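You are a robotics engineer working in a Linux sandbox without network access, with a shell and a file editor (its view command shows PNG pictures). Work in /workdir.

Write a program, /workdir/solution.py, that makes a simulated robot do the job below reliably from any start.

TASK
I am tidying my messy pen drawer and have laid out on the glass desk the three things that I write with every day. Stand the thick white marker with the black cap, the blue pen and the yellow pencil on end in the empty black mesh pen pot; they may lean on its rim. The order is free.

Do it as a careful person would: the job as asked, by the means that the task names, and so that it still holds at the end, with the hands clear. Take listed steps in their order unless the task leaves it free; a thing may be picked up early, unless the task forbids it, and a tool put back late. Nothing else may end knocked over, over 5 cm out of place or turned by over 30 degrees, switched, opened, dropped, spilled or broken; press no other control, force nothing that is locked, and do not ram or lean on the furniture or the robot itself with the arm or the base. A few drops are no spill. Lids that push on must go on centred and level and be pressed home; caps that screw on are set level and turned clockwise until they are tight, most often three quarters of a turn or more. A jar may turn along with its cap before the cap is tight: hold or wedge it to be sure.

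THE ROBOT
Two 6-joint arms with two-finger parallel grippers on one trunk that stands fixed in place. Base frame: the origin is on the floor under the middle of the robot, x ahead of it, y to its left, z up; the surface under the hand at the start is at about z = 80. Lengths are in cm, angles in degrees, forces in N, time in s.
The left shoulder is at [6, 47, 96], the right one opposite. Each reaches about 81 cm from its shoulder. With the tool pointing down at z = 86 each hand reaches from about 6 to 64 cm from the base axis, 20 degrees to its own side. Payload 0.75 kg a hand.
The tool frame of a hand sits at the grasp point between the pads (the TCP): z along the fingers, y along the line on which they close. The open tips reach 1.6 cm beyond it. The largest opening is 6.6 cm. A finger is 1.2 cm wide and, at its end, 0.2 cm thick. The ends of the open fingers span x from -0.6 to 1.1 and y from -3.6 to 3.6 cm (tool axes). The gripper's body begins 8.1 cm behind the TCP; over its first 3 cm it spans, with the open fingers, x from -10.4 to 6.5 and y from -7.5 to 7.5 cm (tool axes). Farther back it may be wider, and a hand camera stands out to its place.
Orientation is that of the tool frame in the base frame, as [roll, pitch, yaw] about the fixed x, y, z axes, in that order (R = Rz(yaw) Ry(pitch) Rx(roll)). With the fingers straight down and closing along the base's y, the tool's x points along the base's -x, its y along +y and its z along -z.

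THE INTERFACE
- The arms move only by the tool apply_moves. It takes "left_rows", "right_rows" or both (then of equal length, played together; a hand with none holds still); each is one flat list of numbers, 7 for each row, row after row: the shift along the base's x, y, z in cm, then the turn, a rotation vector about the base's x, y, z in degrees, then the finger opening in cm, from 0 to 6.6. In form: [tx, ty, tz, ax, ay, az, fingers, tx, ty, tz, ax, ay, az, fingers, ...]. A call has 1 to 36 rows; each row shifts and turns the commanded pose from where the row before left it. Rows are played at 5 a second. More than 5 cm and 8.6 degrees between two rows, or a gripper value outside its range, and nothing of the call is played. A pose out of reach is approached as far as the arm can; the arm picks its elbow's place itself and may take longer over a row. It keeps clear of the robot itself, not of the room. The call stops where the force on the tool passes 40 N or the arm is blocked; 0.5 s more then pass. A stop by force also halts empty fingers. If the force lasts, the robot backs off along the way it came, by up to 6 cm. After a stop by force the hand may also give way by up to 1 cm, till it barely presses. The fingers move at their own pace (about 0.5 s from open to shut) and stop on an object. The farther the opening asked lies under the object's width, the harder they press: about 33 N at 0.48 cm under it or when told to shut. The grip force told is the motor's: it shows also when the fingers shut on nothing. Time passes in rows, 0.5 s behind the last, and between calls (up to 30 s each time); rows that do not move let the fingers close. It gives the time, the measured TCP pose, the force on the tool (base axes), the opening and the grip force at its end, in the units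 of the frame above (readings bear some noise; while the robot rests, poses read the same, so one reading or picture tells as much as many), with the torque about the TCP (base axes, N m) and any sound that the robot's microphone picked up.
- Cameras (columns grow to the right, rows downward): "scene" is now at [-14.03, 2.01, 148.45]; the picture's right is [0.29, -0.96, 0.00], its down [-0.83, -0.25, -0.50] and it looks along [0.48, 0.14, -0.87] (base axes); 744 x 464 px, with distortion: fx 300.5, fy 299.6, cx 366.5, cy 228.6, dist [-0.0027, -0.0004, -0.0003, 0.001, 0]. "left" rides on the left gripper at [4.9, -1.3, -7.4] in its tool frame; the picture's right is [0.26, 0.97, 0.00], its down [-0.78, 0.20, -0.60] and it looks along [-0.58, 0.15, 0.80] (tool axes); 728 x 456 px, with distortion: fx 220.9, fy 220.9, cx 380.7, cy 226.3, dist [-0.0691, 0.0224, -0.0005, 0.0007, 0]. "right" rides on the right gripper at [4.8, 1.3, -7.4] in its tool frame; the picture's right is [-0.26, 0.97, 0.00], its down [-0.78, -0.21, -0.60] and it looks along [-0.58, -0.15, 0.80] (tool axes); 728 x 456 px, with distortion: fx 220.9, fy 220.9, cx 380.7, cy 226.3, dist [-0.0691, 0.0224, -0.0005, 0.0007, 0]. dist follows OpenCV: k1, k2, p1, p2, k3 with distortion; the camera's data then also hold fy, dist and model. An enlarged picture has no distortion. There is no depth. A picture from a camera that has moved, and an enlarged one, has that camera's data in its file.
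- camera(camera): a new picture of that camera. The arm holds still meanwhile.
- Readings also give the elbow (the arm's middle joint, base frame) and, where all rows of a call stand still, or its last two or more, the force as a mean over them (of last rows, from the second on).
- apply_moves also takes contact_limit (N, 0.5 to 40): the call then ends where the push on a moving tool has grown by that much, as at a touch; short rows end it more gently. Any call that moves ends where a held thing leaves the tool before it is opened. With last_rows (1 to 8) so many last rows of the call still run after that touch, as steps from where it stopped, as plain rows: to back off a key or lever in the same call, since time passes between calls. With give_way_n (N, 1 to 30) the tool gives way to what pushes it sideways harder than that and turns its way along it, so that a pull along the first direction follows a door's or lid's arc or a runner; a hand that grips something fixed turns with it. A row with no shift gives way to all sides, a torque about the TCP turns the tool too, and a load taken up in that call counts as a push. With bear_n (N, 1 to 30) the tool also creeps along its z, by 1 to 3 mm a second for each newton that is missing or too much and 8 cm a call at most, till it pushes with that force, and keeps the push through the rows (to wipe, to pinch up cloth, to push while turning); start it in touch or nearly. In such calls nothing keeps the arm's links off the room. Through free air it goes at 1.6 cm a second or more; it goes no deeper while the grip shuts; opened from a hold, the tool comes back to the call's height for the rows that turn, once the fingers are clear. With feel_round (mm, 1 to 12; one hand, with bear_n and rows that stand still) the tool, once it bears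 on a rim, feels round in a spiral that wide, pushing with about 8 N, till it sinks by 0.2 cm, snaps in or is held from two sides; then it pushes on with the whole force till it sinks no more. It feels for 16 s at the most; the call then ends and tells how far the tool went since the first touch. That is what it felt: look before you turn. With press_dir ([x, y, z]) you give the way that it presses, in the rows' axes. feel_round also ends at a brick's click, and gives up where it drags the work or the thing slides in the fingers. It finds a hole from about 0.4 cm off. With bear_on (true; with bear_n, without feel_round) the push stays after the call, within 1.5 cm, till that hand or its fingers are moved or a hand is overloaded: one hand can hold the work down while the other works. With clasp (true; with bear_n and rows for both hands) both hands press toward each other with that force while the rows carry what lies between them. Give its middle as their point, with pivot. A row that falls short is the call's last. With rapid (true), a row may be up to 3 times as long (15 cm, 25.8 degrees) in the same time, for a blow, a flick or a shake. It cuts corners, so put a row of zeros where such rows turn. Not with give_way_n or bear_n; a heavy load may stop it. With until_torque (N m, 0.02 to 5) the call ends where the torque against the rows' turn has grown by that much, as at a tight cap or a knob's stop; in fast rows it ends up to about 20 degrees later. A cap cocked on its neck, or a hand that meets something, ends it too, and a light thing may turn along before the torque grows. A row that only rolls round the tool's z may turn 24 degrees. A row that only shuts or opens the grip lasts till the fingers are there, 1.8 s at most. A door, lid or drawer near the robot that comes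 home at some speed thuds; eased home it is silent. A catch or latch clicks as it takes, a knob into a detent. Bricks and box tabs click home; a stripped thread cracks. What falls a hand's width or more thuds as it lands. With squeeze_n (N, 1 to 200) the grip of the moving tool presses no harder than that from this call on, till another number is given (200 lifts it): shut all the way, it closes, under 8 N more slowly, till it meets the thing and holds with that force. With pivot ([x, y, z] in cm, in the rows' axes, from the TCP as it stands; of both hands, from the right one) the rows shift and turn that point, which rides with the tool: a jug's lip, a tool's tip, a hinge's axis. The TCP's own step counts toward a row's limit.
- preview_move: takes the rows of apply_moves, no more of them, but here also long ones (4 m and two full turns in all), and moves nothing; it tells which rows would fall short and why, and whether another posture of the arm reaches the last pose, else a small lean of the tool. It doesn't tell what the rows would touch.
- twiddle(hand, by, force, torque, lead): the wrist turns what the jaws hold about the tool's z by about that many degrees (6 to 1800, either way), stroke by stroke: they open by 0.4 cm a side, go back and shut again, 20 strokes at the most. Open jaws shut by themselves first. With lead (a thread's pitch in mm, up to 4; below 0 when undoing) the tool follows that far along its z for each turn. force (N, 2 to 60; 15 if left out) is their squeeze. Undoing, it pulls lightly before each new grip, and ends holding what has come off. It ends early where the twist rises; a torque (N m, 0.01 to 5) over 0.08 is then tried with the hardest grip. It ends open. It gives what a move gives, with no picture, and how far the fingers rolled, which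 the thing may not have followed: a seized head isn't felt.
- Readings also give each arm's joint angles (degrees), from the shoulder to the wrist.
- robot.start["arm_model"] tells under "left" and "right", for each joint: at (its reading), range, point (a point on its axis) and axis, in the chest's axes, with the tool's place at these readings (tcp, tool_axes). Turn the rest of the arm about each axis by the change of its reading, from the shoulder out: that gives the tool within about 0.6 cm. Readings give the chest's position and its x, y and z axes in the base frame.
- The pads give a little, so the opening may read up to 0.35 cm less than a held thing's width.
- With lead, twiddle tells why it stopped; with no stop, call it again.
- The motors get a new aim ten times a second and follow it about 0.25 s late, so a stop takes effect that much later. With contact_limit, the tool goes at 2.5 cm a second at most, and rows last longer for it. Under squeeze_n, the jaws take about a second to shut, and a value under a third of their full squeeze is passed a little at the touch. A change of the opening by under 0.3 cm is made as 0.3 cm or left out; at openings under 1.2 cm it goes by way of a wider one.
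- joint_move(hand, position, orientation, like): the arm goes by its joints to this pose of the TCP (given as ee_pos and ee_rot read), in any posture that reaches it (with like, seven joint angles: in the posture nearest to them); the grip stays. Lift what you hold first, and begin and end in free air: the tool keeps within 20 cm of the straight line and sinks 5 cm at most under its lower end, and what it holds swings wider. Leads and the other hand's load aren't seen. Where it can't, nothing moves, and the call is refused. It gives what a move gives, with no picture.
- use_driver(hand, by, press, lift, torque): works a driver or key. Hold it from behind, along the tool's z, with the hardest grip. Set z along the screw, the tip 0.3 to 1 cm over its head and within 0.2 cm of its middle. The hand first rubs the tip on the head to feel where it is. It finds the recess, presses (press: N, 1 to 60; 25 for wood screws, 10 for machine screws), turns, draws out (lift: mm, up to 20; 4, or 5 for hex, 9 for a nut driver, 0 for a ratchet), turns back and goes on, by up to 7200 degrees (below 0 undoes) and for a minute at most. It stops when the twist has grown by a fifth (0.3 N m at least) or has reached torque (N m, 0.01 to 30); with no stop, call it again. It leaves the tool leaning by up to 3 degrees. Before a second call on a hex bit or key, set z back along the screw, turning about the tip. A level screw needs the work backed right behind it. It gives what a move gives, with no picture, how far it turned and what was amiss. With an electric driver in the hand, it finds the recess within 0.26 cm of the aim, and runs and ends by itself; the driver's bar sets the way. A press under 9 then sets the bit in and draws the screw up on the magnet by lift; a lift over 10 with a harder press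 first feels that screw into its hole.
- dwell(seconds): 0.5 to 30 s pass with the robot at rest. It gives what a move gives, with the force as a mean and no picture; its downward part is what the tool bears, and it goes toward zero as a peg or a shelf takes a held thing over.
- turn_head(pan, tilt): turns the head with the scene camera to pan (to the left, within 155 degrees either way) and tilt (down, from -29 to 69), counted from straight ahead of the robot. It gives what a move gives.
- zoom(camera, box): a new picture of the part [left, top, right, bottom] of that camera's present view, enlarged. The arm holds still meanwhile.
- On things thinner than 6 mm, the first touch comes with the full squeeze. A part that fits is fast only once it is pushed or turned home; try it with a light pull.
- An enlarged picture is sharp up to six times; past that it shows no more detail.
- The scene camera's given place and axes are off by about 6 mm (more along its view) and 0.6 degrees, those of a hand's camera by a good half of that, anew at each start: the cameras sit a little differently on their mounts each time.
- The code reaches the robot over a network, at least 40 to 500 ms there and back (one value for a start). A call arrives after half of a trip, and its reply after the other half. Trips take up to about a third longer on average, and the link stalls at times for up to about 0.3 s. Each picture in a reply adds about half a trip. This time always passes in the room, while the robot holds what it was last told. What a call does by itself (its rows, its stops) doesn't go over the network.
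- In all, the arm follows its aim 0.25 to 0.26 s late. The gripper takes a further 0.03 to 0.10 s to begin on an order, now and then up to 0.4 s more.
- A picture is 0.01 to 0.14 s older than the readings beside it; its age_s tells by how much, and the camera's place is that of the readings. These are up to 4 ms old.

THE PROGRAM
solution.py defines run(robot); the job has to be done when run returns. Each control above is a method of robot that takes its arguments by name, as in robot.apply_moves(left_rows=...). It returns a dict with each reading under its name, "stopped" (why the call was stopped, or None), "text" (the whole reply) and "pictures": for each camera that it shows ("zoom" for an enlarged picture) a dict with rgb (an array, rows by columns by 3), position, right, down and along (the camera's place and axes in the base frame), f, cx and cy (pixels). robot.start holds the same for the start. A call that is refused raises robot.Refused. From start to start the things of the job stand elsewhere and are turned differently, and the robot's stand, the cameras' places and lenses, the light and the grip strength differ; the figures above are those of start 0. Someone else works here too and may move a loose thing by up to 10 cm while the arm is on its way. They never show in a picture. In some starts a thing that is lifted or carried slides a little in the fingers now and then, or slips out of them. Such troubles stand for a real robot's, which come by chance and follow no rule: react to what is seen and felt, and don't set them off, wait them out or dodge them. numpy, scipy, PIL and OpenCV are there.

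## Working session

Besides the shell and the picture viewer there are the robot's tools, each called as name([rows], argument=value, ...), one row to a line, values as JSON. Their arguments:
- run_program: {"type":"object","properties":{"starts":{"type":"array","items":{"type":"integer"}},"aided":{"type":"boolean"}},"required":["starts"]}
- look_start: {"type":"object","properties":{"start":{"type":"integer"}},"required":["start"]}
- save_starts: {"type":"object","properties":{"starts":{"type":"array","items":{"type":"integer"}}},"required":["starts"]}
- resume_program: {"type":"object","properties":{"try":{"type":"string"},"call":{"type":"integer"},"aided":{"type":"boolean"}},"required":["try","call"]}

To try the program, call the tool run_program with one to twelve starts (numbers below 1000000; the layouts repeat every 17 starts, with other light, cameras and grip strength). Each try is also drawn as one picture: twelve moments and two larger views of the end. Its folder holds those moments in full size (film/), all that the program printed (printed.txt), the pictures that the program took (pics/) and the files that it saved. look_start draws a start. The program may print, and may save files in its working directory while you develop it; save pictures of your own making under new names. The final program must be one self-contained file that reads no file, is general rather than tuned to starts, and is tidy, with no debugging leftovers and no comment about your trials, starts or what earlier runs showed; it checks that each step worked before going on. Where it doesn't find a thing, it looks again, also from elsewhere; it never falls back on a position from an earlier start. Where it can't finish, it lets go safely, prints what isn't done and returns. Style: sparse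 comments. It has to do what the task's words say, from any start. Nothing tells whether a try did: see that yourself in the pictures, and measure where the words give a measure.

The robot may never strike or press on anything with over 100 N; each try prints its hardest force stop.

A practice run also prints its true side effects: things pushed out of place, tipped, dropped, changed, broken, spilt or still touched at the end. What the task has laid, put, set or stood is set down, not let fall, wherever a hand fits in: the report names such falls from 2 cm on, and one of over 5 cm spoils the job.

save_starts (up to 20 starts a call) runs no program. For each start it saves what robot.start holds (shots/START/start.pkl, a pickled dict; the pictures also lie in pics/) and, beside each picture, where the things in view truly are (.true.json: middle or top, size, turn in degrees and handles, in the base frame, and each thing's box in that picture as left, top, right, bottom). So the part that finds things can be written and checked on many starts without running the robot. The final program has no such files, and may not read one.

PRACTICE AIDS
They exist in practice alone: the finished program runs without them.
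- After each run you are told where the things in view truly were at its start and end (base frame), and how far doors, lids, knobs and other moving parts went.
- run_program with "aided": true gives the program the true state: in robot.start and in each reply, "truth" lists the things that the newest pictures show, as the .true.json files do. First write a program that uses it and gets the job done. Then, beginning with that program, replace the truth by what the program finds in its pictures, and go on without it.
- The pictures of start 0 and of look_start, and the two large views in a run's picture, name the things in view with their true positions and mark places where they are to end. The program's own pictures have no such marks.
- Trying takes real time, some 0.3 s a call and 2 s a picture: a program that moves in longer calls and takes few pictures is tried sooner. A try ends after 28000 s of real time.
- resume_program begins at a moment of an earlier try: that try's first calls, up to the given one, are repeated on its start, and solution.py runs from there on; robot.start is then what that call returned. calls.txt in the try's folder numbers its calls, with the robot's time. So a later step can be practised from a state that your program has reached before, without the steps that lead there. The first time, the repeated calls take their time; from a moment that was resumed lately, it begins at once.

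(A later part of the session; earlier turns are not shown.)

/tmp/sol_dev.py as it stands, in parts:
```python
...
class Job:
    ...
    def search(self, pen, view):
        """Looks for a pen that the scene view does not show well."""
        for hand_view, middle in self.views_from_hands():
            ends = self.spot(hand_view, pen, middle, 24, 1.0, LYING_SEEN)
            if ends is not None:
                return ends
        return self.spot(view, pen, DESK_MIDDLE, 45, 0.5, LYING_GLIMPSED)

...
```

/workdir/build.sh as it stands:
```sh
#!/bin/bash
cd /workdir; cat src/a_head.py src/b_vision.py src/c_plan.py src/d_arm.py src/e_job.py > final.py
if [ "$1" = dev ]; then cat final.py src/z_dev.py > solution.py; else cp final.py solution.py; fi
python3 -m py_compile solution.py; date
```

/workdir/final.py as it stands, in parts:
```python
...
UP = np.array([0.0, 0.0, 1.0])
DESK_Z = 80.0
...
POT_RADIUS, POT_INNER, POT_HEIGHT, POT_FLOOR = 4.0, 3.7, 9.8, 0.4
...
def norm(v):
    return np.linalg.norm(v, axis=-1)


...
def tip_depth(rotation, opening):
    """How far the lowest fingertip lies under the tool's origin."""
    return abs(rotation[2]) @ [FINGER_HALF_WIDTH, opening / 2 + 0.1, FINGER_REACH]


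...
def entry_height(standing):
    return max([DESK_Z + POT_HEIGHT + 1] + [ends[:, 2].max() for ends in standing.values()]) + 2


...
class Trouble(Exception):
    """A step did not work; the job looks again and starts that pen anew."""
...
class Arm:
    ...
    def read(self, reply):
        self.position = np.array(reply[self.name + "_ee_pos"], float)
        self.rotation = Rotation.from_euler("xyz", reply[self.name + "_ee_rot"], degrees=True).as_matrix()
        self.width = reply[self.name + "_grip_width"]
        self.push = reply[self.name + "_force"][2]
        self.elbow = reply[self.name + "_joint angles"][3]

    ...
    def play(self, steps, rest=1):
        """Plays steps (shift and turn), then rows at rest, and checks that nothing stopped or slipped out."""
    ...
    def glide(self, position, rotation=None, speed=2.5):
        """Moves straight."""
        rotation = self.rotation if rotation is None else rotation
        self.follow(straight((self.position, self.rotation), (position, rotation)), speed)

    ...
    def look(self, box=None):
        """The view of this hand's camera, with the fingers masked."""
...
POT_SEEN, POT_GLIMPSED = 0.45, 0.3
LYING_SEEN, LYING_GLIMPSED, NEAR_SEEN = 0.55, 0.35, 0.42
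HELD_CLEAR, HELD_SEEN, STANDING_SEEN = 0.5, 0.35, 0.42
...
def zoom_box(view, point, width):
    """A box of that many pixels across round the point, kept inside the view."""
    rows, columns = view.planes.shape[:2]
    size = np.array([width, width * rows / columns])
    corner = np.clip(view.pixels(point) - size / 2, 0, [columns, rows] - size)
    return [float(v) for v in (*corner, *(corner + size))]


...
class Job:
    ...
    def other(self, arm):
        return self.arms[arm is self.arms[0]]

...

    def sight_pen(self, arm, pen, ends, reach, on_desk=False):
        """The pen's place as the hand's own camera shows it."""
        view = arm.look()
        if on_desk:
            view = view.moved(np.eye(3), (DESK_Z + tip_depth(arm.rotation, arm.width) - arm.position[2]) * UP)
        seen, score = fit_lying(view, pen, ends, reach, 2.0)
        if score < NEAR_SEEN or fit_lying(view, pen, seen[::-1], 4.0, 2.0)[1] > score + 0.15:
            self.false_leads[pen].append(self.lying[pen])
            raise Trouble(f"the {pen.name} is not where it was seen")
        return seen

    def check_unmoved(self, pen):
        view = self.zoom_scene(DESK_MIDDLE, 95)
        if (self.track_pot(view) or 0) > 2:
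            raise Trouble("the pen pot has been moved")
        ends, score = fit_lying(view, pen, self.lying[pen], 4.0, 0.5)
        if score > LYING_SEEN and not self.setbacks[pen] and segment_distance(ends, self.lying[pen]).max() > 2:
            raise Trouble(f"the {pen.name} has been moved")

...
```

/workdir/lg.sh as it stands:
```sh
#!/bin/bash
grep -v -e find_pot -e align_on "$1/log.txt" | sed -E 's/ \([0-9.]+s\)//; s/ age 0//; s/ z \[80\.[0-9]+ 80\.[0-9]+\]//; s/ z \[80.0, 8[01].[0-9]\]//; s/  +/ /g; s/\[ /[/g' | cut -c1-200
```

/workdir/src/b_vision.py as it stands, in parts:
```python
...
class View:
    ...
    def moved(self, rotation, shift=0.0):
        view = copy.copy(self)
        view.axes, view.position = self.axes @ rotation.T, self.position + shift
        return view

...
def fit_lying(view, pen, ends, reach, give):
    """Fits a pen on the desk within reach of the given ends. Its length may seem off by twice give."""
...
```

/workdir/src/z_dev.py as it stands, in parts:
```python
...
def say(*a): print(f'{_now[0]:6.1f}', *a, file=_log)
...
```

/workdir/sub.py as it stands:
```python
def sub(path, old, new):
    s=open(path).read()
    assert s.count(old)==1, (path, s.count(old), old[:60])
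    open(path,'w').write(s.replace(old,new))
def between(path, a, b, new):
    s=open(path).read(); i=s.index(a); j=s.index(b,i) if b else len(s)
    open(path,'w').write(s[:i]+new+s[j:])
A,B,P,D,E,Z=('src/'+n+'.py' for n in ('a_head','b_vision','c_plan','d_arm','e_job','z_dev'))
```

```bash
cd /workdir && python3 - <<'EOF'
from sub import *
between(E,'    def sight_pen(','    def check_unmoved(','''    def sight_pen(self, arm, pen, ends, reach, on_desk=False):
        """The pen's place as the hand's own camera shows it."""
        shift = on_desk * (DESK_Z + tip_depth(arm.rotation, arm.width) - arm.position[2]) * UP
        view = arm.look().moved(np.eye(3), shift)
        seen, score = fit_lying(view, pen, ends, reach, 2.0)
        if score < NEAR_CLEAR:
            # An enlarged picture is exposed for the desk rather than for the dark fingers.
            near = ends[norm(ends - arm.position).argmin()]
            view = arm.look(zoom_box(view, (near + ends.mean(0)) / 2, 440)).moved(np.eye(3), shift)
            seen, score = max((seen, score), fit_lying(view, pen, ends, reach, 2.0), key=lambda fit: fit[1])
        if score < NEAR_SEEN or fit_lying(view, pen, seen[::-1], 4.0, 2.0)[1] > score + 0.15:
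            self.false_leads[pen].append(self.lying[pen])
            raise Trouble(f"the {pen.name} is not where it was seen")
        return seen

''')
sub(E,"LYING_SEEN, LYING_GLIMPSED, NEAR_SEEN = 0.55, 0.35, 0.42","LYING_SEEN, LYING_GLIMPSED = 0.55, 0.35\nNEAR_CLEAR, NEAR_SEEN = 0.55, 0.42")
EOF
./build.sh dev; cat ev3.py | head -30; time python3 ev3.py '014*' | tail -12
```

```text
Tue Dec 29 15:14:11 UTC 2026
"""scene lying evaluation over dumps"""
import sys,glob,time; sys.path.insert(0,'/workdir')
from show import *
np.set_printoptions(precision=2,suppress=True,linewidth=200)
seen=set()
def true_ends(t,pen): return np.array(t['centre'])+np.outer([-.5,.5],F.heading(t['yaw']))*pen.length
for f in sorted(sum([glob.glob(f'/workdir/runs/{p}/d*_find_lying.pkl') for p in sys.argv[1:]],[])):
    raw=pickle.load(open(f,'rb')); name=raw['args'][1]; t=raw['truth'].get(TN[name])
    if not t or raw['args'][0]['position'][2]<130: continue
    key=(f.split('_start')[1].split('/')[0],name,tuple(np.round(t['centre'])))
    if key in seen or t['centre'][2]>82 or t['centre'][2]<79: continue
    seen.add(key); d=load(f); v,pen=d['args'][:2]; t0=time.time()
    r=F.find_lying(*d['args']); te=true_ends(t,pen)
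    ok=[np.linalg.norm(e-te,axis=1).max()<3.2 for e,s in r]
    good=[s for (e,s),o in zip(r,ok) if o]; bad=[(s,e) for (e,s),o in zip(r,ok) if not o]
    print(f.split('runs/')[1][:15],name.ljust(8),'true %.2f'%max(good+[0]),'false %.2f'%(bad[0][0] if bad else 0),bad[0][1].mean(0)[:2] if bad else '','' if ok[0] else 'WRONG','%.1fs'%(time.time()-t0),flush=True)
014_start30/d00 pencil   true 0.91 false 0.44 [27.11 17.37]  2.2s
014_start31/d00 marker   true 0.91 false 0.50 [ 51.78 -10.22]  2.7s
014_start31/d00 blue pen true 0.76 false 0.41 [44.48  9.56]  2.2s
014_start31/d00 pencil   true 0.98 false 0.46 [35.27 19.52]  2.6s
014_start31/d04 blue pen true 0.61 false 0.41 [44.48  9.56]  2.4s
014_start4/d002 marker   true 0.86 false 0.60 [ 38.   -29.56]  2.9s
014_start4/d003 blue pen true 0.84 false 0.40 [95.31  9.18]  2.4s
014_start4/d004 pencil   true 0.95 false 0.45 [39.4 21.1]  2.6s
014_start4/d012 marker   true 0.90 false 0.57 [ 34.36 -34.29]  2.8s
014_start5/d002 marker   true 0.92 false 0.65 [ 48.4  -26.49]  2.9s
014_start5/d003 blue pen true 0.57 false 0.37 [94.61  3.87]  2.5s
014_start5/d004 pencil   true 0.97 false 0.47 [42.95 11.91]  2.6s
real	1m52.799s
user	1m41.540s
sys	0m10.212s
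```

```bash
cd /workdir && cat > src/z_inject.py <<'EOF'

# ---- fault injection (development only)
_done = set()
_bt = Job.bring_to
def _bring(s, arm, top, lane, height):
    want = {'marker': None, 'blue pen': entry_height(s.standing), 'pencil': DESK_Z + POT_HEIGHT + 1.4}[arm.pen.name]
    r = _bt(s, arm, top, lane, height)
    if want is not None and abs(height - want) < 0.01 and arm.pen not in _done:
        _done.add(arm.pen); say('INJECT drop', arm.pen.name)
        h = arm.name + '_rows'
        s.robot.apply_moves(**{h: [0, 0, 0, 0, 0, 0, 2.5] * 4}); arm.play([], 4)
    return r
Job.bring_to = _bring
_wp = Job.watch_pot
def _watch(s, w):
    if 'pot' not in _done:
        _done.add('pot'); say('INJECT stale pot'); s.pot = s.pot + [3, 6, 0]
        a = s.other(w); a.glide(a.position + [3, 6, 0])
    return _wp(s, w)
Job.watch_pot = _watch
EOF
cat > build.sh <<'EOF'
#!/bin/bash
cd /workdir; cat src/a_head.py src/b_vision.py src/c_plan.py src/d_arm.py src/e_job.py > final.py
if [ "$1" = dev ]; then cat final.py src/z_dev.py $2 > solution.py; else cp final.py solution.py; fi
python3 -m py_compile solution.py; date
EOF
./build.sh dev src/z_inject.py; rm -rf runs/00* runs/010* runs/011*/pics runs/012*/pics; du -sh runs; df -h /workdir | tail -1
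```

```text
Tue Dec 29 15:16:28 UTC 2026
2.9G	runs
/dev/vda        252G  4.3G   77G   6% /
```

run_program(starts=[3,8,12,16], aided=true)

```text
start 3: the program ran to its end; ended at 266 s after 167 calls; force stops 0; side effects: none; picture: runs/015_start3/film.png
truly, at the start (base frame, cm): marker pen middle [45.7, -23.4, 80.9], turned -112.0 degrees; pen pot top [44.9, -7.9, 80.4], turned -123.0 degrees; pencil middle [45.8, 12.3, 80.4], turned -125.0 degrees; rubber-grip pen middle [61.3, -18.6, 80.5], turned -159.0 degrees; pen pot middle [44.9, -7.9, 84.9], turned -123.0 degrees; computer mouse middle [63.0, 17.0, 82.2], turned -82.0 degrees; mouse mat middle [62.5, 16.5, 80.2], turned -90.0 degrees
truly, at the end (base frame, cm): marker pen middle [46.0, -6.5, 87.0], turned 55.0 degrees; pen pot top [44.9, -7.9, 80.4], turned -123.0 degrees; pencil middle [43.4, -6.8, 87.6], turned -74.0 degrees; rubber-grip pen middle [44.5, -7.3, 86.3], turned 107.0 degrees; pen pot middle [44.9, -7.9, 84.9], turned -123.0 degrees
truly, parts that move: yellow order book cover turns from 0 (shut) to 185 (open) degrees: -0 at the start, -0 to -0 on the way, -0 at the end; top drawer slides from 0 (shut) to 300 (open) mm: 0 at the start, 0 to 0 on the way, 0 at the end; dial turns from 0 (shut) to 355 (open) degrees: 0 at the start, 0 to 0 on the way, 0 at the end; computer power button slides from 0 (shut) to 2 (open) mm: -0 at the start, -0 to -0 on the way, -0 at the end; phone side button slides from 0 (shut) to 1 (open) mm: -0 at the start, -0 to -0 on the way, -0 at the end; maroon notebook cover turns from 0 (shut) to 180 (open) degrees: 0 at the start, 0 to 0 on the way, 0 at the end; red hardback notebook cover turns from 0 (shut) to 185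 (open) degrees: -0 at the start, -0 to -0 on the way, -0 at the end; lilac notebook cover turns from 0 (shut) to 180 (open) degrees: 0 at the start, 0 to 0 on the way, 0 at the end
Setback: the blue pen left the fingers.
Setback: the pencil left the fingers.
All three stand in the pot.

start 8: the program ran to its end; ended at 279 s after 175 calls; force stops 0; side effects: none; picture: runs/015_start8/film.png
truly, at the start (base frame, cm): marker pen middle [44.3, -28.9, 80.9], turned 62.0 degrees; pen pot top [43.9, -7.9, 80.4], turned 13.0 degrees; pencil middle [32.2, 0.9, 80.4], turned 115.0 degrees; rubber-grip pen middle [57.0, -19.2, 80.5], turned -152.0 degrees; pen pot middle [43.9, -7.9, 84.9], turned 13.0 degrees; computer mouse middle [63.0, 12.0, 82.2], turned -82.0 degrees; mouse mat middle [62.5, 11.5, 80.2], turned -90.0 degrees
truly, at the end (base frame, cm): marker pen middle [42.8, -6.4, 87.0], turned -61.0 degrees; pen pot top [43.9, -7.9, 80.4], turned 13.0 degrees; pencil middle [43.5, -9.6, 87.6], turned -125.0 degrees; rubber-grip pen middle [43.1, -8.1, 86.4], turned 141.0 degrees; pen pot middle [43.9, -7.9, 84.9], turned 13.0 degrees
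truly, parts that move: yellow order book cover turns from 0 (shut) to 185 (open) degrees: -0 at the start, -0 to -0 on the way, -0 at the end; top drawer slides from 0 (shut) to 300 (open) mm: 0 at the start, 0 to 0 on the way, 0 at the end; dial turns from 0 (shut) to 355 (open) degrees: 0 at the start, 0 to 0 on the way, 0 at the end; computer power button slides from 0 (shut) to 2 (open) mm: -0 at the start, -0 to -0 on the way, -0 at the end; phone side button slides from 0 (shut) to 1 (open) mm: -0 at the start, -0 to -0 on the way, -0 at the end; maroon notebook cover turns from 0 (shut) to 180 (open) degrees: 0 at the start, 0 to 0 on the way, 0 at the end; red hardback notebook cover turns from 0 (shut) to 185 (open) degrees: -0 at the start, -0 to -0 on the way, -0 at the end
Setback: the blue pen left the fingers.
Setback: the pencil left the fingers.
All three stand in the pot.

start 12: the program ran to its end; ended at 301 s after 171 calls; force stops 0; side effects: none; picture: runs/015_start12/film.png
truly, at the start (base frame, cm): marker pen middle [34.9, -30.6, 80.9], turned 99.0 degrees; pen pot top [31.0, -4.7, 80.4], turned 106.0 degrees; pencil middle [36.2, 12.1, 80.4], turned -134.0 degrees; rubber-grip pen middle [47.6, -15.3, 80.5], turned 39.0 degrees; pen pot middle [31.0, -4.7, 84.9], turned 106.0 degrees; computer mouse middle [58.0, 12.0, 82.2], turned -82.0 degrees; mouse mat middle [57.5, 11.5, 80.2], turned -90.0 degrees; mobile phone middle [70.0, -9.2, 80.5], turned -115.0 degrees; dial middle [73.0, 14.0, 84.8], turned to 0.0 degrees (shut 0.0, open 355.0); timer middle [73.0, 14.0, 81.7], turned -100.0 degrees
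truly, at the end (base frame, cm): marker pen middle [30.4, -3.9, 86.6], turned -107.0 degrees; pen pot top [31.0, -4.7, 80.4], turned 106.0 degrees; pencil middle [32.2, -6.1, 87.6], turned 95.0 degrees; rubber-grip pen middle [31.0, -5.5, 86.3], turned 27.0 degrees; pen pot middle [31.0, -4.7, 84.9], turned 106.0 degrees; keyboard middle [60.0, 46.5, 81.3], turned -88.0 degrees
truly, parts that move: dial turns from 0 (shut) to 355 (open) degrees: 0 at the start, 0 to 0 on the way, 0 at the end; yellow order book cover turns from 0 (shut) to 185 (open) degrees: -0 at the start, -0 to -0 on the way, -0 at the end; top drawer slides from 0 (shut) to 300 (open) mm: 0 at the start, 0 to 0 on the way, 0 at the end; computer power button slides from 0 (shut) to 2 (open) mm: -0 at the start, -0 to -0 on the way, -0 at the end; maroon notebook cover turns from 0 (shut) to 180 (open) degrees: 0 at the start, 0 to 0 on the way, 0 at the end; lilac notebook cover turns from 0 (shut) to 180 (open) degrees: 0 at the start, 0 to 0 on the way, 0 at the end
Setback: the blue pen is not where it was seen.
Setback: the blue pen left the fingers.
Setback: the pencil left the fingers.
All three stand in the pot.

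start 16: the program ran to its end; ended at 344 s after 199 calls; force stops 0; side effects: none; picture: runs/015_start16/film.png
truly, at the start (base frame, cm): marker pen middle [35.4, -23.4, 80.9], turned -68.0 degrees; pen pot top [32.9, -8.8, 80.4], turned -178.0 degrees; pencil middle [36.1, 16.9, 80.4], turned 36.0 degrees; rubber-grip pen middle [50.3, -21.7, 80.5], turned 69.0 degrees; pen pot middle [32.9, -8.8, 84.9], turned -178.0 degrees; computer mouse middle [58.0, 12.0, 82.2], turned -82.0 degrees; mouse mat middle [57.5, 11.5, 80.2], turned -90.0 degrees; dial middle [73.0, 14.0, 84.8], turned to 0.0 degrees (shut 0.0, open 355.0); timer middle [73.0, 14.0, 81.7], turned -100.0 degrees; mobile phone middle [70.0, -9.2, 80.5], turned -115.0 degrees
truly, at the end (base frame, cm): marker pen middle [31.8, -8.4, 86.7], turned 93.0 degrees; pen pot top [32.9, -8.8, 80.4], turned -178.0 degrees; pencil middle [32.5, -10.8, 87.7], turned 39.0 degrees; rubber-grip pen middle [32.9, -9.4, 86.3], turned 38.0 degrees; pen pot middle [32.9, -8.8, 84.9], turned -178.0 degrees; keyboard middle [60.0, 46.5, 81.3], turned -88.0 degrees
truly, parts that move: dial turns from 0 (shut) to 355 (open) degrees: 0 at the start, 0 to 0 on the way, 0 at the end; yellow order book cover turns from 0 (shut) to 185 (open) degrees: -0 at the start, -0 to -0 on the way, -0 at the end; maroon notebook cover turns from 0 (shut) to 180 (open) degrees: 0 at the start, 0 to 0 on the way, 0 at the end; red hardback notebook cover turns from 0 (shut) to 185 (open) degrees: -0 at the start, -0 to -0 on the way, -0 at the end; top drawer slides from 0 (shut) to 300 (open) mm: 0 at the start, 0 to 0 on the way, 0 at the end
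Setback: the blue pen left the fingers.
Setback: the pencil left the fingers.
All three stand in the pot.
```

```bash
cd /workdir && for s in 3 8 12 16; do echo == $s; ./lg.sh runs/015_start$s | grep -A4 "TROUBLE.*left the" | grep -v -e TROUBLE -e "^--" | sed -E 's/yaw [-0-9.]+//g' | cut -c1-140; done; grep -A7 "INJECT stale" runs/015_start3/log.txt | cut -c1-120
```

```text
== 3
 163.5 fingers right 1.5 1.5 call 109
 172.4 #55 find_lying blue pen [41.93 -7.8 80.48]  [0.27 0.27 0.26 0.26] true [44.4, -7.3, 86.3]  z [80.0, 92.5]
 172.4 #56 find_lying pencil [45.75 12.58 80.38]  [0.92 0.81 0.44 0.26] true [45.8, 12.3, 80.4] 
 182.3 #60 fit_standing blue pen [44.32 -6.98 86.24]  z [80.4 92.07] 0.73 true [44.4, -7.3, 86.3]  z [80.0, 92.5]
 242.5 fingers left 1.5 1.5 call 157
 251.6 #84 find_lying pencil [49.13 -7.42 80.38]  [0.33 0.32 0.31 0.3 ] true [43.4, -6.8, 87.6]  z [80.3, 94.9]
 258.8 #88 fit_standing pencil [43.02 -6.33 87.84]  z [94.9 80.78] 0.77 true [43.4, -6.8, 87.6]  z [80.3, 94.9]
== 8
 154.8 fingers right 1.5 1.5 call 101
 163.7 #53 find_lying blue pen [95.06 7.63 80.48]  [0.35 0.33 0.31 0.29] true [43.2, -8.0, 86.4]  z [80.1, 92.7]
 163.7 #54 find_lying pencil [32.16 0.98 80.38]  [0.67 0.34 0.34 0.34] true [32.2, 0.9, 80.4] 
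 173.7 #58 fit_standing blue pen [42.12 -8.84 86.21]  z [80.58 91.85] 0.38 true [43.2, -8.0, 86.4]  z [80.1, 92.7]
 254.2 fingers right 1.5 1.5 call 165
 264.3 #88 find_lying pencil [48.8 -10.45 80.38]  [0.37 0.37 0.36 0.36] true [43.5, -9.6, 87.6]  z [80.3, 94.9]
 271.5 #92 fit_standing pencil [43.18 -9.31 87.75]  z [80.83 94.67] 0.57 true [43.5, -9.6, 87.6]  z [80.3, 94.9]
== 12
 182.4 fingers right 1.5 1.5 call 106
 192.3 #63 find_lying blue pen [41.94 4.65 80.48]  [0.41 0.39 0.38 0.38] true [30.7, -5.2, 86.2]  z [80.1, 92.4]
 192.3 #64 find_lying pencil [36.67 13.83 80.38]  [0.93 0.88 0.47 0.47] true [36.2, 12.1, 80.4] 
 202.3 #68 fit_standing blue pen [31.07 -4.76 86.34]  z [92.23 80.45] 0.56 true [30.7, -5.2, 86.2]  z [80.1, 92.4]
 275.6 fingers left 1.5 1.5 call 161
 284.9 #92 find_lying pencil [38.04 -6.12 80.38]  [0.51 0.5 0.5 0.39] true [32.2, -6.1, 87.6]  z [80.2, 94.9]
 292.6 #96 fit_standing pencil [32.6 -4.99 87.54]  z [94.36 80.72] 0.74 true [32.2, -6.1, 87.6]  z [80.2, 94.9]
== 16
 191.4 fingers right 1.5 1.49 call 119
 201.7 #59 find_lying blue pen [57.24 -8.98 80.48]  [0.37 0.37 0.36 0.36] true [32.9, -9.5, 86.3]  z [80.1, 92.5]
 201.7 #60 find_lying pencil [34.46 16.79 80.38]  [0.8 0.58 0.39 0.26] true [36.1, 16.9, 80.4] 
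 212.4 #64 fit_standing blue pen [31.52 -9.13 86.52]  z [92.14 80.9 ] 0.41 true [32.9, -9.5, 86.3]  z [80.1, 92.5]
 306.0 fingers right 1.5 1.49 call 182
 316.0 #93 find_lying pencil [34.43 -9.28 80.38]  [0.4 0.39 0.39 0.38] true [32.5, -10.8, 87.7]  z [80.2, 95.1]
 323.8 #97 fit_standing pencil [31.31 -10.57 87.75]  z [94.88 80.61] 0.28 true [32.5, -10.8, 87.7]  z [80.2, 95.1]
 336.1 #101 fit_standing pencil [31.16 -10.63 88.06]  z [95.23 80.9 ] 0.72 true [32.5, -10.8, 87.7]  z [80.2, 95.1]
  49.2 INJECT stale pot
  55.0 #16 find_pot [44.57 -7.25] 0.68 true [44.9, -7.9, 84.9] (0.1s)
  55.0 #17 align_on_pot 0.62 [ 2.71  1.22 -2.8 ] [ 0.   -0.27 -0.12] (0.3s)
  57.8 #18 find_pot [44.57 -7.31] 0.68 true [44.9, -7.9, 84.9] (0.1s)
  57.8 #19 align_on_pot 0.63 [ 3.22 -0.16 -3.38] [ 0.16 -0.97 -0.44] (0.3s)
  57.8 #20 find_pot [44.57 -7.31] 0.69 true [44.9, -7.9, 84.9] (0.2s)
  57.8 #21 fit_held marker [ 47.93   2.15 102.23] yaw 74 z [ 95.53 108.92] 0.71 shift [-0.47  1.09  0.83 -0.31 -0.8   1.
  57.8 #22 plan_insertion cost 4.5 foot [-0.3  -0.3   0.49] up [0.05 0.09 0.99] z [ 0.05  0.75 -0.66] (0.0s)
```

```bash
cd /workdir && cat > stats.py <<'EOF'
import glob,re,sys,numpy as np
np.set_printoptions(precision=2,suppress=True,linewidth=200)
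S={k:[] for k in ('pot@held','potfalse','survey_pot','touchz','heldfirst','al')}
for run in sorted(sum([glob.glob(f'runs/{p}') for p in sys.argv[1:]],[])):
    L=open(run+'/log.txt').read().split('\n'); r=run[5:]
    for i,l in enumerate(L):
        m=re.search(r'find_pot \[\s*(\S+)\s+(\S+?)\s*\] ([\d.]+) true \[(.*?)\]',l)
        if m:
            t=eval(m[4]); err=np.hypot(float(m[1])-t[0],float(m[2])-t[1]); s=float(m[3])
            if err>3.2: S['potfalse'].append((-s,r))
            elif 'fit_held' in L[i+1] or 'align' in L[i+1] or 'fit_standing' in L[i+1]: S['pot@held'].append((s,r))
            elif 'find_lying' in L[i+1]: S['survey_pot'].append((s,r))
        m=re.search(r'touch \w+ (\w+) from .* to \[(.*?)\] limit .* target \[(.*?)\]',l)
        if m and float(m[3].split()[2])>85: S['touchz'].append((-(float(m[2].split()[2])-float(m[3].split()[2])),r+m[1][0]))
        if 'align_on' in l: S['al'].append((float(l.split()[3]),r))
for k,v in S.items():
    if v: v.sort(); print(k,len(v),'med %.2f'%np.median([x[0] for x in v]),' '.join('%.2f:%s'%(abs(a),b.replace('start','')) for a,b in v[:7]))
print('no touch',[b for a,b in S['touchz'] if b.endswith('F')])
EOF
python3 stats.py '013*' '014*'
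```

```text
pot@held 474 med 0.68 0.48:013_13 0.48:013_13 0.49:013_10 0.50:013_15 0.50:013_15 0.51:013_10 0.51:013_12
potfalse 10 med -0.35 0.44:014_5 0.39:013_7 0.38:014_5 0.37:013_7 0.35:013_6 0.35:013_6 0.35:014_23
survey_pot 91 med 0.65 0.49:013_13 0.49:013_15 0.50:014_28 0.51:013_10 0.51:013_10 0.51:013_11 0.51:014_28
touchz 72 med -0.24 1.90:013_1T 1.00:014_0T 0.81:014_16T 0.79:013_1T 0.63:013_12T 0.63:014_31T 0.63:013_15T
al 79 med 0.60 0.42:014_20 0.43:013_8 0.44:013_8 0.45:013_9 0.46:014_26 0.47:013_3 0.47:013_8
no touch []
```

```bash
cd /workdir && grep -E "find_pot.*\] 0\.(3[7-9]|4[0-4]) true" runs/014_start5/log.txt runs/013_start7/log.txt | cut -c1-110; f=$(grep -E "find_pot.*\] 0\.44 true" runs/014_start5/log.txt | head -1 | sed -E 's/.*#([0-9]+).*/\1/'); g=$(grep -E "find_pot.*\] 0\.49 true" runs/013_start13/log.txt | head -1 | sed -E 's/.*#([0-9]+).*/\1/'); python3 show.py 2 runs/014_start5/d$(printf %03d $f)* runs/013_start7/d069* runs/013_start13/d$(printf %03d $g)* runs/013_start6/d008*
```

```text
runs/014_start5/log.txt: 191.8 #64 find_pot [44.25 -2.5 ] 0.44 true [43.6, -10.7, 84.9] (0.1s)
runs/014_start5/log.txt: 191.8 #65 find_pot [ 44.88 -10.88] 0.42 true [43.6, -10.7, 84.9] (0.0s)
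runs/014_start5/log.txt: 224.2 #75 find_pot [37.13 -0.25] 0.38 true [43.6, -10.7, 84.9] (0.1s)
runs/013_start7/log.txt: 218.5 #62 find_pot [38.06  7.12] 0.37 true [41.4, -3.9, 84.9] (0.1s)
runs/013_start7/log.txt: 237.5 #69 find_pot [32.19  6.56] 0.39 true [41.4, -3.9, 84.9] (0.1s)
```

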